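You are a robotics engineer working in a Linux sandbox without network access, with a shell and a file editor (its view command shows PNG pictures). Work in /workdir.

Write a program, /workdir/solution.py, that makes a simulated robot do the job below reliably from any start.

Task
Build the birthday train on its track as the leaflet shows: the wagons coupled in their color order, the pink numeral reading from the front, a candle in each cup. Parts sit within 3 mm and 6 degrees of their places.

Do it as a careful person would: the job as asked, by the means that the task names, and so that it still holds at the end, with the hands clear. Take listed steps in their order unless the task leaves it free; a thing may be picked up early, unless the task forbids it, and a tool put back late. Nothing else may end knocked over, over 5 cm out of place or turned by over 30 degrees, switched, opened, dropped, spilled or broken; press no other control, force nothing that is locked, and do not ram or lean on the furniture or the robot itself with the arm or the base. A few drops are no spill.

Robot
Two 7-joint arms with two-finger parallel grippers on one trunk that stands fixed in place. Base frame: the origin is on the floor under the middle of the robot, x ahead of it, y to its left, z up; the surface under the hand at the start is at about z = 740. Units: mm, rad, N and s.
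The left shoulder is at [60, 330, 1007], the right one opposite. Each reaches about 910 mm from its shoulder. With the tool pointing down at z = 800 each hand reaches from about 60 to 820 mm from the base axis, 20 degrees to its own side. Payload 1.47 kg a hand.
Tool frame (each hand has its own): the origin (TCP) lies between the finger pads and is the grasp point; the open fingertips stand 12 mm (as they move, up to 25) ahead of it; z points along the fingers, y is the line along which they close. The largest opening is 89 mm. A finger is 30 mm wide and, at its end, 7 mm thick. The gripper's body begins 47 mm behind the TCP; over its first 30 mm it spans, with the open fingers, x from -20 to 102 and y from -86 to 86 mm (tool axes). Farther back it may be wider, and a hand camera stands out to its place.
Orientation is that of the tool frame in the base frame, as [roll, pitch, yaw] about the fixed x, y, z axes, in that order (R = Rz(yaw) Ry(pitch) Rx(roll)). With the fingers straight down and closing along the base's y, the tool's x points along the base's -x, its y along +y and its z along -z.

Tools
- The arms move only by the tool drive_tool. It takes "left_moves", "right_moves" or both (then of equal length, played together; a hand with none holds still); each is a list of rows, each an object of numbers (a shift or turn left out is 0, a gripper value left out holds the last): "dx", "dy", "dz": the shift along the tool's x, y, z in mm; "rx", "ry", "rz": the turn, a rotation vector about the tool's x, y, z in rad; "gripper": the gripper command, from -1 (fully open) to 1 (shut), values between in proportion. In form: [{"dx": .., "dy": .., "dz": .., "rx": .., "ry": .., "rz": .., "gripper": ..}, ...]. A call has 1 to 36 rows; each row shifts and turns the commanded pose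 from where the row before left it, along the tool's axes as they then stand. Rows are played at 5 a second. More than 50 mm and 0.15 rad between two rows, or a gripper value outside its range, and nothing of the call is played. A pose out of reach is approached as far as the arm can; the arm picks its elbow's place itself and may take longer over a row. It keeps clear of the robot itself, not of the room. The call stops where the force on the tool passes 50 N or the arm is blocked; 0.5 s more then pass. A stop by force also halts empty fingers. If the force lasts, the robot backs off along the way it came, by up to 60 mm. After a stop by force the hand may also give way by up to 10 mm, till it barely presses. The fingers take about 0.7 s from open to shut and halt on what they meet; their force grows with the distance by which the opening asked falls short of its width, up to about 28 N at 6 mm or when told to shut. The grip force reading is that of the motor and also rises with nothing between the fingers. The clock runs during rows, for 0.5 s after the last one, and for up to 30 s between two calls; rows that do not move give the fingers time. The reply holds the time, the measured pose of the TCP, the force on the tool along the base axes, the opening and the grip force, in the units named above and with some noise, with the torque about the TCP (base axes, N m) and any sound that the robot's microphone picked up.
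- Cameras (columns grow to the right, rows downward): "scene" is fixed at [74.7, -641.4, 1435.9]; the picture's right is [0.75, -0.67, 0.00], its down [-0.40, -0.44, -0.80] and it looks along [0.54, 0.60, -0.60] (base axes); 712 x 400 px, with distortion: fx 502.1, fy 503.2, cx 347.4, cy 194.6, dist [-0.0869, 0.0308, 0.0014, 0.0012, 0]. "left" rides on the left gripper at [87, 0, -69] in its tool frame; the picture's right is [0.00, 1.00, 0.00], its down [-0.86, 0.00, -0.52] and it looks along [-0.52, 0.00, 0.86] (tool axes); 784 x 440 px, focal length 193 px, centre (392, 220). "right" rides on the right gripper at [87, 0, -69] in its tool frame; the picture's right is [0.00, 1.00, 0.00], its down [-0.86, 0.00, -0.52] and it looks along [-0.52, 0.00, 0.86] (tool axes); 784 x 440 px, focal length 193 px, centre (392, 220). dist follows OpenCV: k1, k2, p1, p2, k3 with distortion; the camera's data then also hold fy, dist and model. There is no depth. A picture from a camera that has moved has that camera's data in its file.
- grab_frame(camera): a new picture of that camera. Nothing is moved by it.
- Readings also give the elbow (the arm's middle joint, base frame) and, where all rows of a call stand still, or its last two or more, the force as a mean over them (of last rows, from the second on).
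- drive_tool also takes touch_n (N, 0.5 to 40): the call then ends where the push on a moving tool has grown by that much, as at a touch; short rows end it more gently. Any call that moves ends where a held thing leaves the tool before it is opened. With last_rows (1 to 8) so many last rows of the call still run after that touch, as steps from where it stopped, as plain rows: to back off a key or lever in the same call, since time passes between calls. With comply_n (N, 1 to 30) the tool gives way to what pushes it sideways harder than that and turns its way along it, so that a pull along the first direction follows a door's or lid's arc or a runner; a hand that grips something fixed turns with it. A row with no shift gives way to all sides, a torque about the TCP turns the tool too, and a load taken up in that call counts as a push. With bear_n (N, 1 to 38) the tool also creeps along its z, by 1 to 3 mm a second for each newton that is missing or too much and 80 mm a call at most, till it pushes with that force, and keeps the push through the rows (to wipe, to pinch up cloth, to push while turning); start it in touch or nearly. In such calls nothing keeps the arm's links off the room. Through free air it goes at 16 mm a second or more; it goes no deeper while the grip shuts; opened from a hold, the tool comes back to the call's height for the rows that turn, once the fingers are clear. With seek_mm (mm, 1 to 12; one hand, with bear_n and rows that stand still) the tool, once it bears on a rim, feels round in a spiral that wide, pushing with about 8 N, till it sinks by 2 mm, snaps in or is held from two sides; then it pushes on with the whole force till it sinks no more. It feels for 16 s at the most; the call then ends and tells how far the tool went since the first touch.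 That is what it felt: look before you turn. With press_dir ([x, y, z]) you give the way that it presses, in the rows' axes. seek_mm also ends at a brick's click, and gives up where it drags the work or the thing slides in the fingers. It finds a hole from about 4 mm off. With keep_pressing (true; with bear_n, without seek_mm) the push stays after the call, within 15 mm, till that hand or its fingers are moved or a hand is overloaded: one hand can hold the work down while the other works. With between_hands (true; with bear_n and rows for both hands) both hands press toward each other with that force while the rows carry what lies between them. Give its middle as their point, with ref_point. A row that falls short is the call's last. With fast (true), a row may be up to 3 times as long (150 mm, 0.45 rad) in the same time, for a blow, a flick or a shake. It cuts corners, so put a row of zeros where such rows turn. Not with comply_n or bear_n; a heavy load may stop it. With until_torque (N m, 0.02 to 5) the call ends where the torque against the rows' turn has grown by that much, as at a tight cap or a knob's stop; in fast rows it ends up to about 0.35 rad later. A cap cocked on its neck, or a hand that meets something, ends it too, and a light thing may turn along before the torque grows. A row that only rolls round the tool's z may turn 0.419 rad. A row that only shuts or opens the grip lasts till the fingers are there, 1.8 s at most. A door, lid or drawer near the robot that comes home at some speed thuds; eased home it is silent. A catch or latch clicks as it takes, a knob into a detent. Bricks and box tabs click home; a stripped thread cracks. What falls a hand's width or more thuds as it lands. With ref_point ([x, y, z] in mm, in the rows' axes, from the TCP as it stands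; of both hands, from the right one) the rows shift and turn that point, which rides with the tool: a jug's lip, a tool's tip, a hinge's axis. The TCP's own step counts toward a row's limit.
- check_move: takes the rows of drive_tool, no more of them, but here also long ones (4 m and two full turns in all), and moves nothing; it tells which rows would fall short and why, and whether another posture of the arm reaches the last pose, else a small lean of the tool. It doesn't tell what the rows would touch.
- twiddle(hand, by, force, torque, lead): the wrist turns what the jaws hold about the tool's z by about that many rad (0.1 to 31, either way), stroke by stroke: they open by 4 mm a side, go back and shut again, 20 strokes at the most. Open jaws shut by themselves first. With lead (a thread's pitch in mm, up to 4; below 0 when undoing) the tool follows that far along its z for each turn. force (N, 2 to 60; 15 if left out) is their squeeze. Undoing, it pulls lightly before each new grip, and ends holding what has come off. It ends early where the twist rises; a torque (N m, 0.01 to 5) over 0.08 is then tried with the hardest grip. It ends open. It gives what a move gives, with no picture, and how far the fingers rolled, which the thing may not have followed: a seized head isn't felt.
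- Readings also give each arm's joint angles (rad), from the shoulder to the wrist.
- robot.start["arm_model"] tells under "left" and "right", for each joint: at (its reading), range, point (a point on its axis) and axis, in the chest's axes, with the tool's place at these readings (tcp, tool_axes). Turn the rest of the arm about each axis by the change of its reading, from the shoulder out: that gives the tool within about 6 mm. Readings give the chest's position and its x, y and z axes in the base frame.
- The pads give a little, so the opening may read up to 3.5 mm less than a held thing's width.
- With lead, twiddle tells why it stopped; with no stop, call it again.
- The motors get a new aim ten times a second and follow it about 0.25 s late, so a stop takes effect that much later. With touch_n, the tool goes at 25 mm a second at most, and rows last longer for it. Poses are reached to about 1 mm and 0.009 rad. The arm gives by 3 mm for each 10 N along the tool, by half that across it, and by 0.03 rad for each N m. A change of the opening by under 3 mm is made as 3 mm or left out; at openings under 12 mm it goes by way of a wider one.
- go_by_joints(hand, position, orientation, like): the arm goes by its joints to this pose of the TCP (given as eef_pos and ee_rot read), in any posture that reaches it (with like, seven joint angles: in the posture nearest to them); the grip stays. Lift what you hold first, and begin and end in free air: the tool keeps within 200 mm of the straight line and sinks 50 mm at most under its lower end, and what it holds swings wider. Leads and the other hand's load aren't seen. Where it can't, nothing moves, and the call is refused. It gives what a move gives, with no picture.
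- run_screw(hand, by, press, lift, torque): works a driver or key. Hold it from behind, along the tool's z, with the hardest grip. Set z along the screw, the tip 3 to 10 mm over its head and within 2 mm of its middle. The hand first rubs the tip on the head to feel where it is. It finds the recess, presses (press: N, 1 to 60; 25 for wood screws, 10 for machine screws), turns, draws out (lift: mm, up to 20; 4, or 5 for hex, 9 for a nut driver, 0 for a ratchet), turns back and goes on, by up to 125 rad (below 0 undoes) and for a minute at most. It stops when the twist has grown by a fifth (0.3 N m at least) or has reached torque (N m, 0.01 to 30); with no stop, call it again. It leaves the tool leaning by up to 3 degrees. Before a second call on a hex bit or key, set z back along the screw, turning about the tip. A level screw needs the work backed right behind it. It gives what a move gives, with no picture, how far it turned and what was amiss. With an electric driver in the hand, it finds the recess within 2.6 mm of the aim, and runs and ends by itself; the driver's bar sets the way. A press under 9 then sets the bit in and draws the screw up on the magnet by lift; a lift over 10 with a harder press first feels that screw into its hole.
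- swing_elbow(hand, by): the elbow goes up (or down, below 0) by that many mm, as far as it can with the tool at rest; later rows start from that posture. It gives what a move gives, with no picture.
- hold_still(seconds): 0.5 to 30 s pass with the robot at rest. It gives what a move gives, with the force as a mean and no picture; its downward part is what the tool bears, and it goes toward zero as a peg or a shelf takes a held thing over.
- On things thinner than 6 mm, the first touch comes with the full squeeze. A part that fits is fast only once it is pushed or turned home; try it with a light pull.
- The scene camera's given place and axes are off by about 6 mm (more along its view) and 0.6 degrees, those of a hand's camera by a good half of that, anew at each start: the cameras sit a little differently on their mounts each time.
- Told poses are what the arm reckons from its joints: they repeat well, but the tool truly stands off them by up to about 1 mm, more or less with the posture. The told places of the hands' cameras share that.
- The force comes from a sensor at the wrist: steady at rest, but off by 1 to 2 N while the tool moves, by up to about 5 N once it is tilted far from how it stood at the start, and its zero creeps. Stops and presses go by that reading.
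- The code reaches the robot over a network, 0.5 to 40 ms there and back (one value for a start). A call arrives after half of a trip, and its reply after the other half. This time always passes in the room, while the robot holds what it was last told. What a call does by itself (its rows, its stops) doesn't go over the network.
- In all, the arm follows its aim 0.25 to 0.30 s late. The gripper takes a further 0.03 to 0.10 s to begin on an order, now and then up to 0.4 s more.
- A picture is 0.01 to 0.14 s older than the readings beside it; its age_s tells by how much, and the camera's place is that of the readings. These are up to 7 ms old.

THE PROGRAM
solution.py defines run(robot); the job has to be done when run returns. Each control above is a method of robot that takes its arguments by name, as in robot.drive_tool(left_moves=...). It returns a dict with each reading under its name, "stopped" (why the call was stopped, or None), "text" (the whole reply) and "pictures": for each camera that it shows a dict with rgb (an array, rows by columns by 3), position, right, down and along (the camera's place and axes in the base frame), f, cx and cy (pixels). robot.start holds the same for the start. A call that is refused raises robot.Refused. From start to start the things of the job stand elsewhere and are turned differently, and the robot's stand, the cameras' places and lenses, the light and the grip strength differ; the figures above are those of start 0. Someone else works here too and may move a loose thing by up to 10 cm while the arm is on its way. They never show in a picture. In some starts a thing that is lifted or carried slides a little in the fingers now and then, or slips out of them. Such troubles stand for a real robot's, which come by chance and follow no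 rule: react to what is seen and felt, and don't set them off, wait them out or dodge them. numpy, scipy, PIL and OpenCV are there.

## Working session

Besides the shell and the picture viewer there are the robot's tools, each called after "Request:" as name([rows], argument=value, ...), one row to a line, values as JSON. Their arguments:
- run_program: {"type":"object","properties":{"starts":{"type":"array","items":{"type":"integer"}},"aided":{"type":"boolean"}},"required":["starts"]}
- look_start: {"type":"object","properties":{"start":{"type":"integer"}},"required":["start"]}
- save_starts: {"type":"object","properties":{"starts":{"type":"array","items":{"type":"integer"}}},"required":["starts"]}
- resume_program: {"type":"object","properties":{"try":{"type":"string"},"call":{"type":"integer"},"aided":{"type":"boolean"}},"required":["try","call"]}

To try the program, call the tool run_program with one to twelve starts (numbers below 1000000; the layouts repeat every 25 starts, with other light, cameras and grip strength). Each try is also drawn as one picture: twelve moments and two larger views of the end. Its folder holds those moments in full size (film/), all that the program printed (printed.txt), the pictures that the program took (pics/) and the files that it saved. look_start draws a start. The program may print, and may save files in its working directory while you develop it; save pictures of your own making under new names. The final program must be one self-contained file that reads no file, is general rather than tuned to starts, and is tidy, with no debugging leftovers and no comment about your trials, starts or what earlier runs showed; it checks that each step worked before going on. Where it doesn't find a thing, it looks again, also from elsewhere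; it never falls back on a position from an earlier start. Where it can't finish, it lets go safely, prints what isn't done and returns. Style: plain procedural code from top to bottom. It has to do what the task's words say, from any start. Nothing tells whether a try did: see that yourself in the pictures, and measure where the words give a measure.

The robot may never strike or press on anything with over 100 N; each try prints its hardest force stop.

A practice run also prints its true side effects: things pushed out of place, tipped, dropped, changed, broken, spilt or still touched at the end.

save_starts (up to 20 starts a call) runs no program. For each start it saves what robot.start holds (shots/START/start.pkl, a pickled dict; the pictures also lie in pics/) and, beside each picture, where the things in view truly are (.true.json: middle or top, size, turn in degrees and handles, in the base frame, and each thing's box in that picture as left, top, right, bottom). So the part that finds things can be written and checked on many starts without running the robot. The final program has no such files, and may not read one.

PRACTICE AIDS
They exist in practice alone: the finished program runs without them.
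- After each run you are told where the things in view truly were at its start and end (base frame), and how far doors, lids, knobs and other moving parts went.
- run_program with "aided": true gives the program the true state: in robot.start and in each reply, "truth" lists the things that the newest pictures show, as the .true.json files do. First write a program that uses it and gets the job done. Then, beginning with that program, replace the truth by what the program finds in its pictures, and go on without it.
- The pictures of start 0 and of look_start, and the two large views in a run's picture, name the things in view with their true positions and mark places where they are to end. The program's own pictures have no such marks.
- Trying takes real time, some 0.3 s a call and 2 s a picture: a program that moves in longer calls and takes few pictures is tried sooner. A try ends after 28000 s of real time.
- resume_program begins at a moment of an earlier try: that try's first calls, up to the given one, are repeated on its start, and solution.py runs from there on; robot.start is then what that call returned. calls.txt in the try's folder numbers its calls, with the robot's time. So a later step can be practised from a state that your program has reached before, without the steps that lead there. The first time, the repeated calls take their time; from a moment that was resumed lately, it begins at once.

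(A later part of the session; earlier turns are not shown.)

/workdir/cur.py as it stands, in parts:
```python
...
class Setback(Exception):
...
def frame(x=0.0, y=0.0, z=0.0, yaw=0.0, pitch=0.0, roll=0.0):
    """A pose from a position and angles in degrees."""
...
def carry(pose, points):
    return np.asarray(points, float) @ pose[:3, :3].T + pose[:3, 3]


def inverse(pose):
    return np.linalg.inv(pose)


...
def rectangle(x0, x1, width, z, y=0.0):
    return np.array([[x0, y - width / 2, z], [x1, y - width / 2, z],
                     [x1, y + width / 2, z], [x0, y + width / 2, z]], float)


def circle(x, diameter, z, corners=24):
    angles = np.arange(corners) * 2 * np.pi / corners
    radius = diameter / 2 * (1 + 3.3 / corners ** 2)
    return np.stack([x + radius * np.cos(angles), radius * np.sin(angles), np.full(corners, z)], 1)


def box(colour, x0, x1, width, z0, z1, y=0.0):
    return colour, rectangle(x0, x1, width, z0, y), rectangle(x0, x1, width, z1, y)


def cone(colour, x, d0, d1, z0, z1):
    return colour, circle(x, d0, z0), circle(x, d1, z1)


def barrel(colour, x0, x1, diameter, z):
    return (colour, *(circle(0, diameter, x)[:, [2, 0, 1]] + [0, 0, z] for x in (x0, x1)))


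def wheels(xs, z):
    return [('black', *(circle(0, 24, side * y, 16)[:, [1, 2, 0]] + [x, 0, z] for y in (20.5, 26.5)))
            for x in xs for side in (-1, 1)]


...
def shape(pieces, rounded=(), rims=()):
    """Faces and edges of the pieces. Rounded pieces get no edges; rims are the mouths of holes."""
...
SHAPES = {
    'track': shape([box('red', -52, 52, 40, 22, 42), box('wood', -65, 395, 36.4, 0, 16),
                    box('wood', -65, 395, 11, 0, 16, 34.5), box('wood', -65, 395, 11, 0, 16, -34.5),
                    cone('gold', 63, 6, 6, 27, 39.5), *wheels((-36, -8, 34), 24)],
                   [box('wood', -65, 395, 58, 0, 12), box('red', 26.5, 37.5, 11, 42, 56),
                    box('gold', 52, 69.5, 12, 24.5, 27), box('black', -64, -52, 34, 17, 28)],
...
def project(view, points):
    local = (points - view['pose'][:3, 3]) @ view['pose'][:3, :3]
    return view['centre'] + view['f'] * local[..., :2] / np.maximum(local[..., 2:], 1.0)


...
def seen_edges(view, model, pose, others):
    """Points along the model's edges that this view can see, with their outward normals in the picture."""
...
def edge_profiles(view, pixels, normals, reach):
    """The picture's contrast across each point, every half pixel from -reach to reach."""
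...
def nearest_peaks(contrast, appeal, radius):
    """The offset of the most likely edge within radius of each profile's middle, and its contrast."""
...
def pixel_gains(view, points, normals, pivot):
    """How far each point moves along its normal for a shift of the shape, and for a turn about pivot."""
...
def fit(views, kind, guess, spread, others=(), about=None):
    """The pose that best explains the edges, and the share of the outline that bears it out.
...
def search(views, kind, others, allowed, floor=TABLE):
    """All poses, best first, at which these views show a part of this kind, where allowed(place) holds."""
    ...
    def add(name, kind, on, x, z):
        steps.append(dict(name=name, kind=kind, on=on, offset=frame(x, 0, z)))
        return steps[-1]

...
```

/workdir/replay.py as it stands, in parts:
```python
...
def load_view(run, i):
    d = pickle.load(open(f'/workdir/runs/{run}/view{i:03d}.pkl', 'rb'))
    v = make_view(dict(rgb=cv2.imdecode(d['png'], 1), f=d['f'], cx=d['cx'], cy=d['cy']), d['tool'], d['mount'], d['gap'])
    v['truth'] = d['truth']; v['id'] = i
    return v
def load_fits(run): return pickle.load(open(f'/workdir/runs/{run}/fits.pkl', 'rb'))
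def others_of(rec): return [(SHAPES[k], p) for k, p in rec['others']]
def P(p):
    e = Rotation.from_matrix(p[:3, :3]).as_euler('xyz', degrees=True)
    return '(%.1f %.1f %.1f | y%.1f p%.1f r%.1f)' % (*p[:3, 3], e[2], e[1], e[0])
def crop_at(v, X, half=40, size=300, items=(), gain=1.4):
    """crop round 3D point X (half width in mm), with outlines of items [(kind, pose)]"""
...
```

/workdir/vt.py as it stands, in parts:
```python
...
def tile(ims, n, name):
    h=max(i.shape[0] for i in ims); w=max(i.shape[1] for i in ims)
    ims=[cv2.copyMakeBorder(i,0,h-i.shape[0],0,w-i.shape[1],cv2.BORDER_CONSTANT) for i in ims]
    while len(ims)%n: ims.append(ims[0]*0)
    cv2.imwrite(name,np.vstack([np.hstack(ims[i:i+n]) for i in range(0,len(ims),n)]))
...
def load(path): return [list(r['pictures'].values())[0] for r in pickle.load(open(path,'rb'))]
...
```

```bash
cd /workdir && cat > tapstat.py <<'EOF'
import sys, glob, re, numpy as np
from dev import *
from replay import load_fits
want = sys.argv[2]
for r in sorted(sum((glob.glob(f'/workdir/runs/{n}_start*') for n in sys.argv[1].split(',')), [])):
    txt = open(r + '/trace.txt').read(); F = load_fits(r.split('/')[-1])
    for blk in txt.split('work_on ========== ')[1:]:
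        if not blk.startswith(want) or ' seat' not in blk or 'let_go' not in blk: continue
        s = blk.split(' seat')[1].split('let_go')[0]; out = []
        for l in s.split('\n'):
            m = re.search(r'make_view v\d+ \((\S+) (\S+) (\S+) \| y(\S+) ', l)
            if m: tool = np.array([float(x) for x in m.groups()[:3]]); heading = float(m[4]); fits = []
            m = re.search(r'fit(\d+) ', l)
            if m: fits.append(F[int(m[1])])
            m = re.search(r"\{'touch_n': 3\} -> \[(.*?)\]", l)
            if m:
                p = np.array([float(x) for x in m[1].split()]); kind = fits[-1]['kind']
                sup = [f for f in fits if f['kind'] != kind][-1]['result'][0]
                held = [f for f in fits if f['kind'] == kind]
                h = held[-1]['result'][0] if len(held) < 2 or held[-1]['result'][1] > held[0]['result'][1] + 0.08 else held[0]['result'][0]
                q = carry(inverse(sup), h[:3, 3] + p - tool)
                out.append('(%.1f %.1f %.0f)' % tuple(q))
        rel = (heading - np.degrees(np.arctan2(sup[1, 0], sup[0, 0])) + 180) % 360 - 180
        print(r.split('/')[-1][4:], 'cam%4.0f' % rel, ' '.join(out[:9]), '...', out[-1] if len(out) > 9 else '')
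EOF
for k in boiler 'smoke' cab numeral; do echo $k; OMP_NUM_THREADS=1 python3 tapstat.py 015 $k; done
```

```text
boiler
start0 cam-180 (-18.9 0.4 42) (-18.7 0.4 42) (-20.1 0.5 42) (-18.4 0.4 42) (-19.3 -0.1 34) ... 
start2 cam   0 (-19.0 0.5 42) (-18.8 0.4 42) (-18.9 0.6 42) (-20.0 0.2 34) ... 
start3 cam  -0 (-19.0 -0.2 41) (-18.8 -0.0 33) ... 
start5 cam  -0 (-19.2 0.4 42) (-19.1 0.6 42) (-18.6 -0.2 41) (-19.9 -0.0 34) ... 
start6 cam   0 (-18.7 0.2 41) (-19.3 -0.4 42) (-18.3 -0.4 41) (-19.4 0.3 42) (-18.5 -0.2 41) (-19.4 0.9 42) (-18.7 0.0 42) (-17.5 0.5 42) (-19.9 0.0 34) ... 
start8 cam  -0 (-18.7 0.2 42) (-19.3 0.8 42) (-18.7 0.5 41) (-19.7 0.9 41) (-19.2 -0.7 42) (-18.9 0.3 41) (-19.5 -0.0 34) ... 
start9 cam-180 (-19.1 0.7 42) (-19.2 0.7 42) (-19.8 0.3 34) ... 
smoke
start0 cam   0 (-16.5 0.0 52) (-16.6 0.0 52) (-15.5 -0.5 53) (-17.4 -0.1 51) ... 
start2 cam 104 (-16.2 -0.5 43) ... 
start3 cam  -0 (-15.8 0.3 43) ... 
start5 cam  91 (-17.3 0.3 54) (-16.1 -0.1 53) (-16.7 0.7 54) (-16.4 -1.1 52) (-16.0 -0.8 53) (-16.5 -0.3 53) (-15.7 -1.1 53) (-16.6 0.8 54) (-15.6 -1.3 43) ... 
start6 cam  -0 (-15.4 0.5 43) ... 
start8 cam   0 (-15.4 0.4 53) (-15.4 0.6 43) ... 
start9 cam   0 (-16.1 -0.1 43) ... 
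cab
start0 cam   0 (32.0 0.0 42) ... 
start2 cam  -0 (32.5 0.6 56) (32.9 0.7 56) (33.0 0.4 43) ... 
start3 cam   0 (32.7 -0.1 55) (32.4 -0.8 55) (32.6 -0.7 43) ... 
start5 cam 180 (31.9 0.7 43) ... 
start6 cam  -0 (32.2 -0.3 43) ... 
start8 cam   0 (32.6 0.3 43) ... 
start9 cam 180 (32.1 -0.6 55) (32.2 -0.2 42) ... 
numeral
start0 cam  -0 (-0.9 0.8 23) (-0.5 0.6 23) (-0.9 0.1 22) ... 
start2 cam   1 (0.0 0.4 22) ... 
start3 cam  -0 (0.4 -0.3 30) (0.4 -0.1 30) (0.9 0.1 30) (-0.7 -0.2 22) ... 
start5 cam-180 (0.0 -0.1 30) (-0.4 -0.3 30) (-0.1 -0.6 22) ... 
start6 cam 180 (0.4 0.3 23) (-0.0 0.1 30) (-0.6 0.8 22) ... 
start8 cam  90 (0.5 0.2 29) (0.3 0.8 21) ... 
start9 cam  90 (-0.2 0.9 21) ... 
```

```bash
cd /workdir && grep -il 'four\|numeral' runs/0*/printed.txt | head -20; grep -h -i 'four' runs/00[5-9]*/printed.txt runs/01[01]*/printed.txt | cut -c1-220 | tail -12; python3 - <<'EOF'
import json
t=json.load(open('/workdir/shots/0/pics/000_scene.true.json')) if __import__('os').path.exists('/workdir/shots/0/pics/000_scene.true.json') else None
print(json.dumps(t)[:900])
EOF
ls shots/0 shots/0/pics; OMP_NUM_THREADS=1 python3 - <<'EOF'
from replay import *
ims=[]
for run in ('015_start8','015_start9'):
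    F=load_fits(run); r=[f for f in F if f['kind']=='numeral'][-1]; p=r['result'][0]; print(P(p))
    v=load_view(run,r['views'][0]); ims.append(crop_at(v,p[:3,3]+[0,0,20],55,420,[]))
    print([t for t in v['truth'] if 'four' in t['name']])
tile(ims,2,'view/a.png')
EOF
```

```text
runs/010_start1/printed.txt
runs/010_start2/printed.txt
runs/010_start3/printed.txt
runs/010_start4/printed.txt
runs/010_start6/printed.txt
runs/010_start7/printed.txt
runs/014_start0/printed.txt
runs/015_start0/printed.txt
runs/015_start1/printed.txt
runs/015_start2/printed.txt
runs/015_start3/printed.txt
runs/015_start5/printed.txt
runs/015_start6/printed.txt
runs/015_start8/printed.txt
runs/015_start9/printed.txt
engine cab (39.6, 20.6); smoke stack (24.0, 21.2); purple wagon (40.0, 21.1); blue wagon (40.0, 20.7); number four (12.1, 21.1); candle cup (22.0, 20.7); candle cup (21.1, 20.7); candle cup (20.5, 20.4); candle cup (21.6
orange wagon (40.0, 28.0); number four (12.1, 28.0);   ! left [ 330.  480. 1000.] [-0.6  0.  -3.2] None
engine boiler (32.0, 28.5); engine cab (39.6, 27.7); smoke stack (24.8, 28.3); purple wagon (40.0, 27.5); blue wagon (40.0, 27.8); number four (12.1, 28.3); candle cup (21.9, 28.3); candle cup (21.6, 27.7); candle cup (2
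blue wagon (39.9, 27.9); orange wagon (39.9, 27.7); number four (12.0, 28.2); candle cup (21.6, 27.9); candle cup (21.6, 27.9); candle cup (20.4, 27.7); birthday candle (12.0, 28.2); birthday candle (12.0, 27.6); birthda
purple wagon (40.0, 27.7); number four (12.0, 27.7); candle cup (21.3, 27.8); candle cup (22.1, 27.5); SLIP candle cup leg 0 (array([-10., -80.,  26.]), 0) -> (array([-10., -80.,  52.]), 0, [561.0, -402.0, 750.0]) 0.0 No
purple wagon (40.0, 22.9); blue wagon (40.0, 22.4); number four (12.0, 22.6); candle cup (20.3, 22.8); candle cup (20.3, 23.4); candle cup (20.3, 22.5); candle cup (20.3, 23.2); birthday candle (12.0, 22.9); birthday can
{"time_s": 0.0, "things": [{"name": "train track", "centre": [528.0, 102.0, 768.0], "size": [460.0, 80.0, 56.0], "yaw": -90.0, "tilt": 0, "foot_top_z": [740.0, 796.0], "box": [204, 154, 360, 278]}, {"name": "engine boiler", "centre": [616.0, 468.0, 767.0], "size": [62.0, 32.0, 54.0], "yaw": -146.0, "tilt": 0, "foot_top_z": [740.0, 793.0], "box": [210, 116, 223, 141]}, {"name": "smoke stack", "centre": [481.0, 456.0, 755.0], "size": [25.0, 25.0, 31.0], "yaw": -81.0, "tilt": 0, "foot_top_z": [740.0, 771.0], "box": [171, 142, 182, 157]}, {"name": "engine cab", "centre": [387.0, 248.0, 763.0], "size": [40.0, 40.0, 47.0], "yaw": -161.0, "tilt": 0, "foot_top_z": [740.0, 787.0], "box": [167, 184, 195, 215]}, {"name": "purple wagon", "centre": [669.0, 193.0, 755.0], "size": [118.0, 53.0, 30.0], "yaw": 96.0, "tilt": 0, "foot_top_z": [740.0, 770.0], "box": [281, 151, 318, 180]}, {"name": "blue wag
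shots/0:
pics
start.pkl

shots/0/pics:
000_left.json
000_left.png
000_left.true.json
000_right.json
000_right.png
000_right.true.json
000_scene.json
000_scene.png
000_scene.true.json
(463.1 165.0 772.4 | y-89.5 p0.8 r1.1)
[{'name': 'number four', 'centre': [463.0, 165.0, 806.0], 'size': [40.0, 16.0, 64.0], 'yaw': -89.0, 'tilt': 0, 'foot_top_z': [774.0, 838.0]}]
(543.0 46.1 772.1 | y-94.0 p0.8 r0.4)
[{'name': 'number four', 'centre': [543.0, 46.0, 806.0], 'size': [40.0, 16.0, 64.0], 'yaw': -94.0, 'tilt': 0, 'foot_top_z': [774.0, 838.0]}]
```

View /workdir/view/a.png

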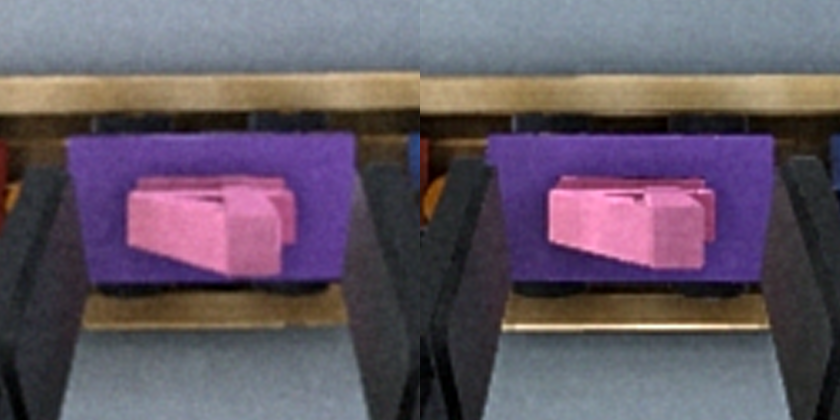

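```bash
cd /workdir && ls runs | grep -v '^01[0-5]' | tr '\n' ' '; for r in runs/00[5-9]_* runs/011_*; do echo "== $r"; grep -n -i 'num\|four\| 80[0-9]\.\| 81[0-9]\.' $r/printed.txt | cut -c1-200 | head -14; done 2>/dev/null | head -90
```

```text
002_start1 004_start0 005_start0 006_start0 007_start0 008_start0 009_start0 == runs/005_start0
12:move left [756. 193. 815.] err [0.2 0.7 1.5] [ 0.0016 -0.002   0.0016] None 19.2 []
15:move left [707. 193. 815.] err [ 0.4  0.2 -0.3] [-0.0006  0.004  -0.0016] None 22.8 []
18:move left [827. 257. 815.] err [-57.6 -30.4  34.8] [-0.0016  0.     -0.0036] None 25.7 []
21:move left [787. 406. 815.] err [ -6.4 -26.4  13.2] [-0.0056 -0.009   0.0036] None 29.1 []
24:move left [832. 406. 815.] err [-51.3 -24.   24.6] [ 0.0016 -0.014   0.0056] None 31.4 []
27:move left [703. 468. 815.] err [ 0.3 -0.6 -0.2] [ 0.0036  0.005  -0.0056] None 34.8 []
30:move left [647. 468. 815.] err [ 0.6  0.8 -0.1] [-0.0006  0.005  -0.0016] None 37.5 []
33:move left [568. 456. 815.] err [0.8 0.1 0.3] [-0.0036 -0.      0.0056] None 40.4 []
36:move left [517. 456. 815.] err [ 0.5 -0.9 -0.1] [ 0.0036  0.004  -0.0016] None 43.8 []
39:move left [474. 248. 815.] err [-0.3 -0.1 -0.2] [-0.0006  0.003  -0.0016] None 46.9 []
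42:move left [407. 248. 815.] err [0.1 0.1 0.7] [ 0.0016 -0.002  -0.0016] None 50.4 []
45:move left [615. 270. 815.] err [ 0.  -0.8  0.2] [ 0.0016  0.004  -0.0016] None 54.3 []
48:move left [557. 270. 815.] err [-0.1  0.3  0. ] [-0.0036  0.003  -0.0016] None 57.9 []
51:move left [557. 200. 815.] err [-0.2 -0.5  0.1] [-0.0086 -0.002  -0.0016] None 60.7 []
== runs/006_start0
40:move left [377.5 244.7 800. ] err [-0.14  0.66 -0.5 ] [0.0031 0.0006 0.0018] None 44.0 []
43:move left [383.7 257.5 800. ] err [-1.54 -4.16 57.8 ] [-0.002   0.0065  0.3978] None 48.3 []
55:move left [390.3 238.5 800. ] err [-0.86 -0.74  0.  ] [-0.0039  0.0001 -0.004 ] None 62.2 []
61:move left [610.4 476.3 810. ] err [-83.81 -12.39  49.9 ] [-0.0538 -0.1025  0.5867] None 70.8 []
67:move left [741.  405.1 800. ] err [ 0.26 -0.73  0.6 ] [-0.0047 -0.0041 -0.004 ] None 77.8 []
87:move right [ 634. -270.  815.] err [1.1 0.4 1.1] [ 0.0004 -0.004   0.0016] None 104.6 []
== runs/007_start0
39:40.1 10 {'dz': -1} [398.5, 102.3, 800.1] [-3.141, 0.0, -3.141] [0.2, -0.2, -0.1] 88.8 0.0 None
46:45.5 1 {'dz': -12} [398.6, 102.1, 800.3] [-3.141, 0.0, -3.141] [0.3, 0.0, 0.0] 88.8 0.0 None
47:46.2 1 {'gripper': -1} [398.9, 102.2, 800.2] [-3.141, 0.0, -3.141] [0.1, 0.0, -0.1] 88.8 0.2 None
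== runs/008_start0
== runs/009_start0
47:right_eef_pos: [526.5, -27.2, 810.2]
== runs/011_start15
== runs/011_start16
== runs/011_start19
```

```bash
cd /workdir && cut -c1-220 runs/008_start0/printed.txt | head -70; ls runs/008_start0 runs/009_start0 | head -30
```

```text
pick [0.1 0.2 0.4] (31.6, 28.1) [0.1, -0.1, -0.1]
 lifted 31.6 [0.1, -0.2, -0.3]
  tap (-1.5, 0) above [-1.4 -0.2 12.9] end [-1.3  0.2  9.8] F [0.1, 0.0, 0.3] STOP
  tap (-1, 0) above [-1.3 -0.  12.7] end [-0.9  0.4  9.7] F [0.2, -0.1, -0.3] STOP
  tap (1, 0) above [ 0.4  0.3 13.3] end [0.8 0.5 9.5] F [0.0, -0.1, 0.0] STOP
  tap (1.5, 0) above [ 1.8 -0.4 13.6] end [ 1.8 -0.3  9.6] F [0.1, 0.3, 0.3] STOP
  tap (0, -1.5) above [-0.1 -1.6 13. ] end [ 0.3 -2.   9.5] F [0.3, 0.3, 0.0] STOP
  tap (0, -1) above [ 0.  -1.5 13. ] end [-0.3 -1.4  6. ] F [-0.1, 0.0, -0.6] free
  tap (0, 1) above [ 0.2  0.9 12.8] end [0.4 1.  9.6] F [0.5, 0.0, 0.2] STOP
  tap (0, 1.5) above [ 0.2  1.  12.6] end [0.3 2.1 9.5] F [-0.2, 0.1, 0.6] STOP
  seat (0, 0) [-0.3  0.2  9.6] [0.1, 0.4, 0.5] True
  seat (0, 0) [0.3 0.1 9.2] [-0.5, 0.4, 0.6] True
  seat (0.5, 0) [0.7 0.5 9.7] [-0.1, 0.0, 0.5] True
  seat (-0.5, 0) [-0.4  0.6  9.5] [0.4, 0.3, 0.4] True
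  seat (0, 0.5) [0.5 1.  9.5] [0.2, -0.1, -0.1] True
  seat (0, -0.5) [ 0.6 -0.8  9.6] [-0.2, -0.3, 0.0] True
  seat (1, 0) [1.3 0.1 9.5] [0.0, 0.1, 0.0] True
  seat (-1, 0) [-1.1 -0.7  9.5] [-0.2, -0.3, 0.6] True
  seat (0, 1) [0.1 0.7 9.1] [-0.2, -0.2, 0.5] True
  seat (0, -1) [ 0.2 -0.7  1.4] [-0.4, 0.3, 0.5] True
pick [0.1 0.4 0.7] (40.0, 27.6) [-0.2, -0.2, 0.1]
 lifted 40.0 [0.0, -0.3, -0.5]
  tap (-1.5, 0) above [-0.9  0.8 16.9] end [-0.8  0.3 10.2] F [1.9, -0.7, -0.4] free
  tap (-1, 0) above [-1.1  0.4 17.2] end [-0.7  0.1 10. ] F [-0.2, -0.1, -0.6] free
  tap (1, 0) above [ 1.2  0.5 17. ] end [ 1.2  0.1 13.6] F [-0.1, -0.1, 0.0] STOP
  tap (1.5, 0) above [ 1.2  0.2 16.4] end [ 1.4  0.3 13.4] F [0.1, -0.1, -0.1] STOP
  tap (0, -1.5) above [-0.2 -0.7 17.4] end [ 0.1 -1.3 13.5] F [-0.1, -0.1, 0.0] STOP
  tap (0, -1) above [ 0.1 -1.1 17.4] end [ 0.4 -1.3 13.2] F [0.0, 0.1, -0.5] STOP
  tap (0, 1) above [ 0.2  1.6 17. ] end [ 0.5  1.1 12.7] F [-0.1, -0.3, 0.0] STOP
  tap (0, 1.5) above [ 0.2  0.9 16.9] end [ 0.5  1.  12.8] F [-0.2, -0.2, 0.1] STOP
  seat (0, 0) [-0.3  0.4 -0.6] [-0.1, -0.1, 0.1] True
pick [-0.2 -0.3 -0.4] (24.4, 28.1) [0.1, 0.0, -0.1]
 lifted 24.4 [0.2, 0.0, -0.2]
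  tap (-1.5, 0) above [-0.8  0.4 13.1] end [-1.1  0.4  5.7] F [0.4, -0.4, -0.1] free
  tap (-1, 0) above [-1.4  0.2 12.8] end [-0.9  0.9  6.1] F [0.1, -0.5, -0.2] free
  tap (1, 0) above [ 1.4  0.5 13.1] end [ 1.7  0.5 11.8] F [-0.1, -0.1, 0.4] STOP
  tap (1.5, 0) above [ 1.6  0.5 12.6] end [ 1.9  0.4 11.8] F [-0.2, -0.4, 0.0] STOP
  tap (0, -1.5) above [ 0.4 -1.  12.9] end [ 0.7 -0.9 11.5] F [-0.1, -0.1, 0.4] STOP
  tap (0, -1) above [ 0.8 -1.  12.2] end [ 0.6 -0.5 10.5] F [-0.1, -0.1, 0.0] STOP
  tap (0, 1) above [ 0.3  1.1 12.9] end [ 0.3  1.3 10.9] F [-0.3, -0.2, 0.0] STOP
  tap (0, 1.5) above [ 0.4  1.2 13.3] end [ 0.4  2.9 11.9] F [0.1, 0.0, 0.6] STOP
  seat (0, 0) [0.4 0.2 1.1] [0.1, -0.1, 0.6] True
pick [ 0.4  1.1 -0.7] (40.0, 27.8) [0.2, -0.2, 0.1]
 lifted 40.0 [0.2, -0.3, -0.5]
  tap (-2.5, 0) above [-2.7  0.1 12.5] end [-1.6  0.3  8.3] F [1.0, -0.5, -1.0] STOP
  tap (-1.5, 0) above [-1.4  1.2 13.8] end [-1.4  1.   6.1] F [0.0, -0.2, -0.6] free
  tap (1.5, 0) above [ 2.1  0.9 13.7] end [1.7 1.  9.9] F [-0.8, -0.2, 0.2] STOP
  tap (2.5, 0) above [ 2.5  0.4 12.4] end [ 2.6  0.2 10. ] F [-0.3, 0.1, -0.2] STOP
  tap (0, -2.5) above [ 0.6 -2.1 12.9] end [ 0.7 -1.3  9.2] F [-0.1, 0.5, 0.3] STOP
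  tap (0, -1.5) above [ 0.3 -1.3 13.3] end [ 0.4 -0.7  6.3] F [0.2, 0.2, -0.6] free
  tap (0, 1.5) above [-0.1  2.6 12.6] end [0.7 2.  9.7] F [-0.3, -0.9, -0.4] STOP
  tap (0, 2.5) above [-0.5  2.8 12.3] end [ 0.7  2.7 12.2] F [0.0, -1.1, -0.6] STOP
  seat (0, 0) [ 0.1  0.4 -0.5] [0.0, 0.0, 0.6] True
runs/008_start0:
calls.txt
film
film.png
log.pkl
pics
printed.txt
solution.py

runs/009_start0:
calls.txt
film
film.png
log.pkl
pics
printed.txt
solution.py
```

```bash
cd /workdir && cut -c1-200 runs/008_start0/printed.txt | sed -n '70,200p' | grep -v '  tap\|lifted' | head -40; grep -n -i -B1 -A3 'four' runs/008_start0/solution.py | head -30
```

```text
(no output)
```

Request:
look_start(start=0)

```text
clock: 0.0
left_eef_pos: [488.6, 215.5, 1000.4]
left_ee_rot: [-3.141, 0.0, -3.142]
left_force: [0.0, 0.0, 0.0]
left_torque: [0.0, 0.0, 0.0]
left_finger_gap: 88.8
left_grasp_force: 0.0
left_joint angles: [1.775, -0.552, -1.269, 2.032, -0.543, 1.33, -2.443]
left_elbow: [138.0, 456.9, 1264.9]
right_eef_pos: [377.9, -103.9, 1066.2]
right_ee_rot: [3.138, 0.002, 3.14]
right_force: [0.0, 0.0, 0.0]
right_torque: [0.0, 0.0, 0.0]
right_finger_gap: 88.8
right_grasp_force: 0.1
right_joint angles: [0.846, -0.311, -0.194, 2.068, -0.059, 1.375, -2.468]
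right_elbow: [41.0, -367.0, 1301.8]
chest position: [-0.0, 0.2, 1007.1]
chest axes: [[1.0, 0.0, 0.0], [0.0, 1.0, 0.0], [0.0, 0.0, 1.0]]
pictures: runs/016_start0/pics/000_scene.png, runs/016_start0/pics/000_right.png, runs/016_start0/pics/000_left.png
```

View /workdir/runs/016_start0/pics/000_right.png

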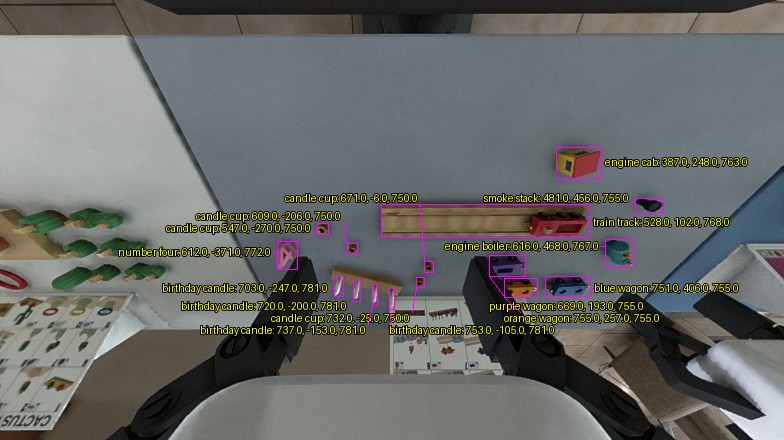

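```bash
cd /workdir && wc -l runs/008_start0/printed.txt; cat runs/008_start0/solution.py | tail -50 | cut -c1-200; cat runs/009_start0/printed.txt | cut -c1-200 | head -60
```

```text
53 runs/008_start0/printed.txt
import sys, os
sys.path.insert(0, '/workdir')
from lib1 import *
def dirn(d): return np.array([np.cos(np.radians(d)),np.sin(np.radians(d)),0])
def show(a,yaws):
    for y in yaws:
        a.move('left',[450,20,960],down(y)); a.snap('right')
def run(robot):
    a = Arm2(robot); L='left'
    a.move('right', [450,-120,930], down(90-180+0,0)) if 0 else None
    a.move('right', [430,-150,900], down(30,0))
    a.move('right', [400,-60,880], down(30,0)) if 0 else None
    a.move('right', [400,-400,1000], down(0,0))
    ch=np.array([528.13,266.12,740]); u=dirn(-89.85)
    cross=[(x,0) for x in (-1.5,-1,1,1.5)]+[(0,x) for x in (-1.5,-1,1,1.5)]
    # boiler
    a.pick(L,(613.8,466.1),740+17,32,down(34))
    p=ch-20*u+[0,0,32+17+tip(32)]; R=down(90.15)
    a.taps(L,p,R,10,cross); a.seat(L,p,R,10,32)
    # cab
    a.pick(L,(387.5,247.4),740+34,40,down(109))
    p=ch+32*u+[0,0,42+34+tip(40)]
    a.taps(L,p,R,14,cross); a.seat(L,p,R,14,40)
    # stack
    a.pick(L,(481.2,455.9),740+19,25,down(0))
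    p=ch-36*u+[0,0,32+43+19+tip(25)]; R=down(0)
    a.taps(L,p,R,10,cross); a.seat(L,p,R,10,25,900)
    # purple
    a.pick(L,(669.35,193.4),740+21.5,40,down(276.2),900) if 0 else None
    a.move(L,[600,200,900],down(130)); a.move(L,[600,200,900],down(200))
    a.pick(L,(669.35,193.4),740+21.5,40,down(276.2),900)
    a.move(L,[600,200,900],down(180))
    p=ch+114*u+[0,0,12+21.5+tip(40)]; R=down(90.15)
    a.taps(L,p,R,10,[(x,0) for x in (-2.5,-1.5,1.5,2.5)]+[(0,x) for x in (-2.5,-1.5,1.5,2.5)]); a.seat(L,p,R,10,40,900)
    a.move(L,[528,230,880],down(0)); a.snap(L)
    pickle.dump(a.log, open('log.pkl','wb'))
pick [0.6 0.2 0.4] (40.0, 28.0) [-0.1, -0.3, 0.0]
 lifted 40.0 [0.3, -0.3, -0.9]
  seat (0, 0) [-0.3 -0.4 -0.2] [0.1, 0.0, 0.2] True
pick [0.6 0.4 1. ] (40.0, 28.0) [0.1, 0.1, 0.1]
 lifted 40.0 [-0.2, -0.3, -0.4]
  seat (0, 0) [-0.5  0.5  0.5] [0.5, 0.1, 0.4] True
pick [-0.4 -0.5 -0.4] (12.0, 27.8) [0.1, -0.1, 0.1]
 lifted 12.0 [0.3, 0.0, 0.2]
  ! right [528.3 102.7 900. ] [ 1.3 -2.7 -1. ] None
  ! right [528.3 152.7 900. ] [-2.1  1.2  1.9] None
  tap (-1.2, 0) above [-1.2  0.2 12.5] end [-0.8 -0.   9.7] F [0.2, 0.3, 0.4] STOP
  tap (1.2, 0) above [ 1.2  0.3 13. ] end [1.2 0.4 9.9] F [0.0, 0.3, 0.3] STOP
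  tap (0, -1.2) above [-0.1 -1.4 12.6] end [-0.1 -1.2  9.9] F [0.3, 0.3, 0.4] STOP
  tap (0, 1.2) above [ 0.3  1.  12.8] end [0.6 1.1 9.9] F [0.2, 0.3, 0.4] STOP
  seat (0, 0) [ 0.7 -0.1  9.6] [0.2, 0.1, 0.2] True
  seat (0, 0) [0.2 0.5 9.6] [0.1, 0.1, 0.5] True
  seat (0.5, 0) [ 0.8 -0.   9.6] [-0.2, 0.2, 0.3] True
  seat (-0.5, 0) [-0.5  0.3  9.7] [0.3, 0.3, 0.3] True
  seat (0, 0.5) [0.1 0.8 9.8] [0.1, 0.3, 0.4] True
  seat (0, -0.5) [ 0.7 -0.1  9.6] [0.2, 0.2, 0.2] True
  seat (1, 0) [1.1 0.4 9.6] [0.0, 0.0, 0.4] True
  seat (-1, 0) [-0.4  0.4  9.7] [0.2, 0.0, 0.3] True
  seat (0, 1) [0.4 1.3 9.8] [0.3, 0.3, 0.4] True
  seat (0, -1) [ 0.4 -0.5  9.7] [0.2, 0.1, 0.2] True
pick [-0.6 -0.3  0.4] (20.4, 28.0) [0.3, 0.2, 0.1]
 lifted 20.4 [0.3, -0.2, -0.6]
  tap (-1.2, 0) above [-0.9  0.7 12.9] end [-1.1  0.4  4.9] F [0.1, 0.0, -0.5] free
  tap (1.2, 0) above [ 1.6  0.4 11.5] end [ 1.5  0.5 10.7] F [0.1, 0.0, 0.1] STOP
  tap (0, -1.2) above [ 0.2 -0.6 11.5] end [-0.1 -1.1  4.5] F [0.1, 0.0, -0.4] free
  tap (0, 1.2) above [ 0.3  0.8 11.4] end [-0.3  1.7 10.8] F [0.2, 0.0, 0.1] STOP
  seat (0, 0) [0.3 0.3 2.8] [0.2, 0.0, 0.3] True
pick [-1.1  0.1 -0.6] (22.0, 27.6) [0.2, -0.2, -0.2]
 lifted 21.6 [0.3, 0.1, -0.5]
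  seat (0, 0) [ 0.3 -0.   0.4] [0.2, 0.0, 0.1] True
pick [-0.8  0.3  0.4] (20.4, 27.8) [0.1, -0.1, 0.0]
 lifted 20.4 [0.2, -0.2, -0.7]
clock: 394.6
left_eef_pos: [450.9, 451.3, 951.8]
left_ee_rot: [3.14, 0.0, -2.618]
left_force: [0.1, -0.5, -0.3]
left_mean force: [0.14, -0.36, -0.15]
left_torque: [0.09, 0.02, 0.0]
left_finger_gap: 52.4
left_grasp_force: 0.1
left_joint angles: [1.44, -1.311, -1.15, 2.173, -1.112, 1.754, -2.051]
left_elbow: [70.9, 612.1, 1103.2]
right_eef_pos: [526.5, -27.2, 810.2]
right_ee_rot: [-3.141, 0.003, 3.138]
right_force: [0.3, -0.4, 0.4]
right_mean force: [-0.11, -0.76, 6.75]
right_torque: [0.04, 0.02, 0.0]
right_finger_gap: 20.4
right_grasp_force: 27.5
right_joint angles: [-0.279, 0.792, 1.026, 1.822, -0.806, 1.009, -2.054]
right_elbow: [291.1, -350.0, 1194.0]
right joints allow a turn about the tool's z of: [6.283, -1.047]
the right tool went since the first touch: [-4.3, 0.3, -8.5]
chest position: [-0.0, 0.2, 1007.1]
chest axes: [[1.0, 0.0, 0.0], [0.0, 1.0, 0.0], [0.0, 0.0, 1.0]]
stopped in row 3 (right hand): it sank and bears again, or is held from two sides; the commanded pose is now the measured one
```

```bash
cd /workdir && cat > tune.py <<'EOF'
import sys
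from replay import *
def track(p):
    return shape([box('red', p['b0'], p['b1'], p['bw'], p['bz0'], p['bz1']), box('wood', p['t0'], p['t1'], p['mw'], 0, p['mh']),
                  box('wood', p['t0'], p['t1'], p['rw'], 0, p['rh'], 40 - p['rw'] / 2), box('wood', p['t0'], p['t1'], p['rw'], 0, p['rh'], -40 + p['rw'] / 2),
                  cone('gold', p['pin'], 6, 6, 27, p['pinz']), *wheels((p['w0'], p['w1'], p['w2']), p['wz'])],
                 [box('wood', p['t0'], p['t1'], 58, 0, 12), box('red', 26.5, 37.5, 11, 42, 56), box('gold', 52, 69.5, 12, 24.5, 27), box('black', -64, -52, 34, 17, 28)],
                 [rectangle(p['s0'], p['s1'], p['sw'], p['bz1'])])
def boiler(p):
    return shape([barrel('teal', p['x0'], p['x1'], p['d'], p['z']), box('teal', p['b0'], p['b1'], p['bw'], 0, 17),
                  cone('teal', p['px'], p['cd'], p['cd'], 35, p['cz']), cone('teal', p['px'], p['pd'], p['pd'], p['cz'], p['pz'])],
                 [cone('gold', 11, 11.5, 9, 39, 50), barrel('gold', -33, -28, 9, 25)])
def cup(p):
    return shape([cone('gold', 0, p['d1'], p['d1'], p['z1'], p['z2']), cone('gold', 0, p['d0'], p['d0'], 0, p['z1'])], rims=[circle(0, p['hd'], p['z2'])])
def wag(p, colour='blue'):
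    holes = [circle(-p['hx'], p['hd'], 30), circle(p['hx'], p['hd'], 30)]
    return shape([box(colour, -40, 40, 40, p['z0'], 30), cone('gold', p['rx'], p['rd'], p['rd'], p['rz0'], p['rz1']),
                  cone('gold', p['px'], p['pd'], p['pd'], 14.6, p['pz']), *wheels((-p['wx'], p['wx']), 12)], [box('gold', 40, 57.5, 12, 12, 14.6)], [*holes, circle(p['rx'], p['rh'], p['rz1'])])
SET = dict(track=(track, dict(b0=-52, b1=52, bw=40, bz0=22, bz1=42, t0=-66, t1=394, mw=36.4, mh=16, rw=11, rh=16, pin=63, pinz=39.5, w0=-36, w1=-8, w2=34, wz=24, s0=-45.6, s1=5.4, sw=23.1)),
           boiler=(boiler, dict(x0=-28, x1=28, d=32, z=25, b0=-26, b1=24, bw=22, px=-16, cd=17, cz=43, pd=7, pz=53)),
           cup=(cup, dict(d1=22, z1=10.8, z2=20, d0=17.4, hd=15)),
           blue=(wag, dict(z0=10.5, rx=-51, rd=17.5, rz0=18, rz1=21.6, px=51, pd=6, pz=27.2, wx=24, hx=22, hd=19, rh=8)))
kind = sys.argv[1]; make, p = SET[kind]
cases = []
for run in sorted(glob.glob('/workdir/runs/015_*')):
    run = run.split('/')[-1]; F = [f for f in load_fits(run) if f['kind'] == kind and 'guess' in f and len(f['views']) == 1 and f['result'][1] > 0.5]
    seen = set(); F = [f for f in F if f['views'][0] not in seen and not seen.add(f['views'][0])]
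    pick = F[:4] + F[4::5] if kind == 'track' else F[::max(1, len(F) // 6)]
    for f in pick:
        v = load_view(run, f['views'][0]); v['colours'] = {k: m for k, m in v['colours'].items()}; v['rgb'] = v['rgb']
        cases.append([v, f['result'][0], others_of(f)])
print(len(cases), 'cases', flush=True)
def score(model):
    tot = 0
    for v, pose, others in cases:
        pts, nrm, col, border = seen_edges(v, model, pose, others)
        if len(pts) < 8: continue
        c, _ = edge_profiles(v, project(v, pts), nrm, 1.0)
        w = np.where(col == 'wood', 1, 1)
        tot += (np.sqrt(np.minimum(c[:, 2], 60)) * w).mean()
    return tot / len(cases)
for rnd, step in enumerate((0.6, 0.5, 0.3, 0.2)):
    SHAPES[kind] = make(p); q = []
    for c in cases:
        c[1], qq = fit([c[0]], kind, c[1], (1, 1, 0.7, 0.05, 0.05, 0.4), c[2]); q.append(qq)
    base = score(SHAPES[kind]); print('round', rnd, 'q %.3f score %.3f' % (np.mean(q), base), {k: round(float(x), 1) for k, x in p.items()}, flush=True)
    for k in p:
        for sgn in (1, -1):
            moved = False
            for _ in range(4):
                s = score(make({**p, k: p[k] + sgn * step}))
                if s > base + 1e-4: p[k] += sgn * step; base = s; moved = True
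                else: break
            if moved: break
print({k: round(float(x), 1) for k, x in p.items()})
EOF
export OMP_NUM_THREADS=1; (timeout 560 python3 tune.py track > view/tune_track.txt 2>&1 &) ; for k in boiler cup blue; do timeout 180 python3 tune.py $k | tail -3; done; sleep 20; cat view/tune_track.txt
```

```text
round 2 q 0.757 score 5.210 {'x0': -28.0, 'x1': 28.0, 'd': 32.0, 'z': 25.0, 'b0': -25.5, 'b1': 23.5, 'bw': 22.5, 'px': -16.0, 'cd': 17.0, 'cz': 43.0, 'pd': 7.0, 'pz': 53.5}
round 3 q 0.760 score 5.221 {'x0': -28.3, 'x1': 28.0, 'd': 32.0, 'z': 25.0, 'b0': -25.8, 'b1': 23.5, 'bw': 22.5, 'px': -16.0, 'cd': 17.0, 'cz': 43.0, 'pd': 7.0, 'pz': 53.5}
{'x0': -28.1, 'x1': 28.0, 'd': 32.2, 'z': 24.8, 'b0': -25.4, 'b1': 23.5, 'bw': 22.5, 'px': -16.0, 'cd': 17.0, 'cz': 43.2, 'pd': 7.0, 'pz': 53.3}
round 2 q 0.828 score 5.505 {'d1': 22.0, 'z1': 10.8, 'z2': 20.0, 'd0': 15.7, 'hd': 14.4}
round 3 q 0.832 score 5.514 {'d1': 22.0, 'z1': 11.1, 'z2': 20.0, 'd0': 16.0, 'hd': 14.7}
{'d1': 22.0, 'z1': 11.1, 'z2': 20.0, 'd0': 15.8, 'hd': 14.7}
round 2 q 0.876 score 5.771 {'z0': 11.1, 'rx': -51.0, 'rd': 17.5, 'rz0': 18.0, 'rz1': 21.6, 'px': 51.6, 'pd': 5.5, 'pz': 27.2, 'wx': 24.0, 'hx': 22.0, 'hd': 19.0, 'rh': 8.0}
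round 3 q 0.877 score 5.779 {'z0': 11.4, 'rx': -51.0, 'rd': 17.5, 'rz0': 18.3, 'rz1': 21.6, 'px': 51.3, 'pd': 5.5, 'pz': 27.2, 'wx': 24.0, 'hx': 22.0, 'hd': 19.0, 'rh': 8.0}
{'z0': 11.4, 'rx': -51.0, 'rd': 17.5, 'rz0': 18.3, 'rz1': 21.6, 'px': 51.3, 'pd': 5.5, 'pz': 27.0, 'wx': 24.0, 'hx': 22.0, 'hd': 18.8, 'rh': 8.4}
86 cases
round 0 q 0.818 score 5.604 {'b0': -52.0, 'b1': 52.0, 'bw': 40.0, 'bz0': 22.0, 'bz1': 42.0, 't0': -66.0, 't1': 394.0, 'mw': 36.4, 'mh': 16.0, 'rw': 11.0, 'rh': 16.0, 'pin': 63.0, 'pinz': 39.5, 'w0': -36.0, 'w1': -8.0, 'w2': 34.0, 'wz': 24.0, 's0': -45.6, 's1': 5.4, 'sw': 23.1}
round 1 q 0.830 score 5.691 {'b0': -52.0, 'b1': 52.0, 'bw': 40.6, 'bz0': 21.4, 'bz1': 42.0, 't0': -65.4, 't1': 394.0, 'mw': 36.4, 'mh': 17.2, 'rw': 11.0, 'rh': 16.0, 'pin': 63.0, 'pinz': 39.5, 'w0': -35.4, 'w1': -9.2, 'w2': 33.4, 'wz': 23.4, 's0': -45.6, 's1': 5.4, 'sw': 23.1}
round 2 q 0.834 score 5.691 {'b0': -52.0, 'b1': 52.0, 'bw': 40.6, 'bz0': 21.4, 'bz1': 42.0, 't0': -65.4, 't1': 394.0, 'mw': 36.4, 'mh': 17.2, 'rw': 11.0, 'rh': 16.0, 'pin': 63.5, 'pinz': 39.5, 'w0': -35.4, 'w1': -9.2, 'w2': 33.4, 'wz': 23.4, 's0': -45.6, 's1': 5.4, 'sw': 22.6}
round 3 q 0.833 score 5.723 {'b0': -52.0, 'b1': 52.0, 'bw': 40.6, 'bz0': 21.4, 'bz1': 42.0, 't0': -65.4, 't1': 394.0, 'mw': 36.4, 'mh': 17.2, 'rw': 10.7, 'rh': 15.7, 'pin': 63.5, 'pinz': 39.5, 'w0': -35.1, 'w1': -9.5, 'w2': 33.4, 'wz': 23.4, 's0': -45.9, 's1': 5.4, 'sw': 22.6}
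```

```bash
cd /workdir && sleep 30; tail -1 view/tune_track.txt; OMP_NUM_THREADS=1 python3 - <<'EOF'
from replay import *
F=load_fits('014_start0'); ims=[]
for i in (13,24):
    f=F[i]; v=load_view('014_start0',f['views'][0]); p=f['result'][0]
    ims+=[crop_at(v,carry(p,(0,0,35)),90,640,[('track',p)],1.8)]
tile(ims,2,'view/a.png')
# along-axis residuals per cross edge
import collections
res=collections.defaultdict(list)
for run in sorted(glob.glob('runs/015_*')):
    run=run.split('/')[-1]; F=[f for f in load_fits(run) if f['kind']=='track' and 'guess' in f]
    for f in F[:14]+F[14::4]:
        v=load_view(run,f['views'][0]); tr=[t for t in v['truth'] if t['name']=='train track']
        if not tr: continue
        p=f['result'][0].copy(); c=np.array(tr[0]['centre']); 
        off=carry(inverse(p),c)[0]-164; p=p@frame(off)
        pts,n,col,b=seen_edges(v,SHAPES['track'],p,others_of(f))
        con,_=edge_profiles(v,project(v,pts),n,6); o,s=nearest_peaks(con,np.sqrt(con),3.5)
        g=pixel_gains(v,pts,n,p[:3,3])[:,:3]@p[:3,:3]; loc=carry(inverse(p),pts)
        ok=(abs(g[:,0])>3*abs(g[:,1]))&(s>5)&(abs(g[:,0])>0.5)
        side=np.sign(carry(inverse(p),v['pose'][:3,3])[0]-loc[:,0])
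        for l,oo,gg,cc,sd in zip(loc[ok],o[ok],g[ok,0],col[ok],side[ok]):
            if cc!='black': res[cc,round(l[0]),round(l[2]),sd].append(oo/gg)
for k in sorted(res,key=lambda k:k[1]):
    if len(res[k])>60: print(k[0],k[1],k[2],'cam',int(k[3]),len(res[k]),np.round(np.percentile(res[k],[25,50,75]),1))
EOF
```

```text
{'b0': -52.0, 'b1': 52.0, 'bw': 40.6, 'bz0': 21.4, 'bz1': 42.0, 't0': -65.4, 't1': 394.0, 'mw': 36.4, 'mh': 17.0, 'rw': 10.7, 'rh': 15.7, 'pin': 63.5, 'pinz': 39.5, 'w0': -34.9, 'w1': -9.5, 'w2': 33.4, 'wz': 23.2, 's0': -45.9, 's1': 5.4, 'sw': 22.6}
wood -65 16 cam 1 82 [-1.1 -0.7 -0.5]
red -52 42 cam -1 89 [0.2 0.4 0.6]
red -52 42 cam 1 111 [-0.6 -0.1  0.2]
red 5 42 cam 1 88 [-0.2 -0.1  0.1]
red 52 42 cam -1 66 [0.2 0.3 0.5]
red 52 22 cam 1 499 [-0.5 -0.1  0.2]
red 52 42 cam 1 541 [-1.1 -0.3  0. ]
wood 395 16 cam -1 66 [-1.7 -1.2 -0.6]
```

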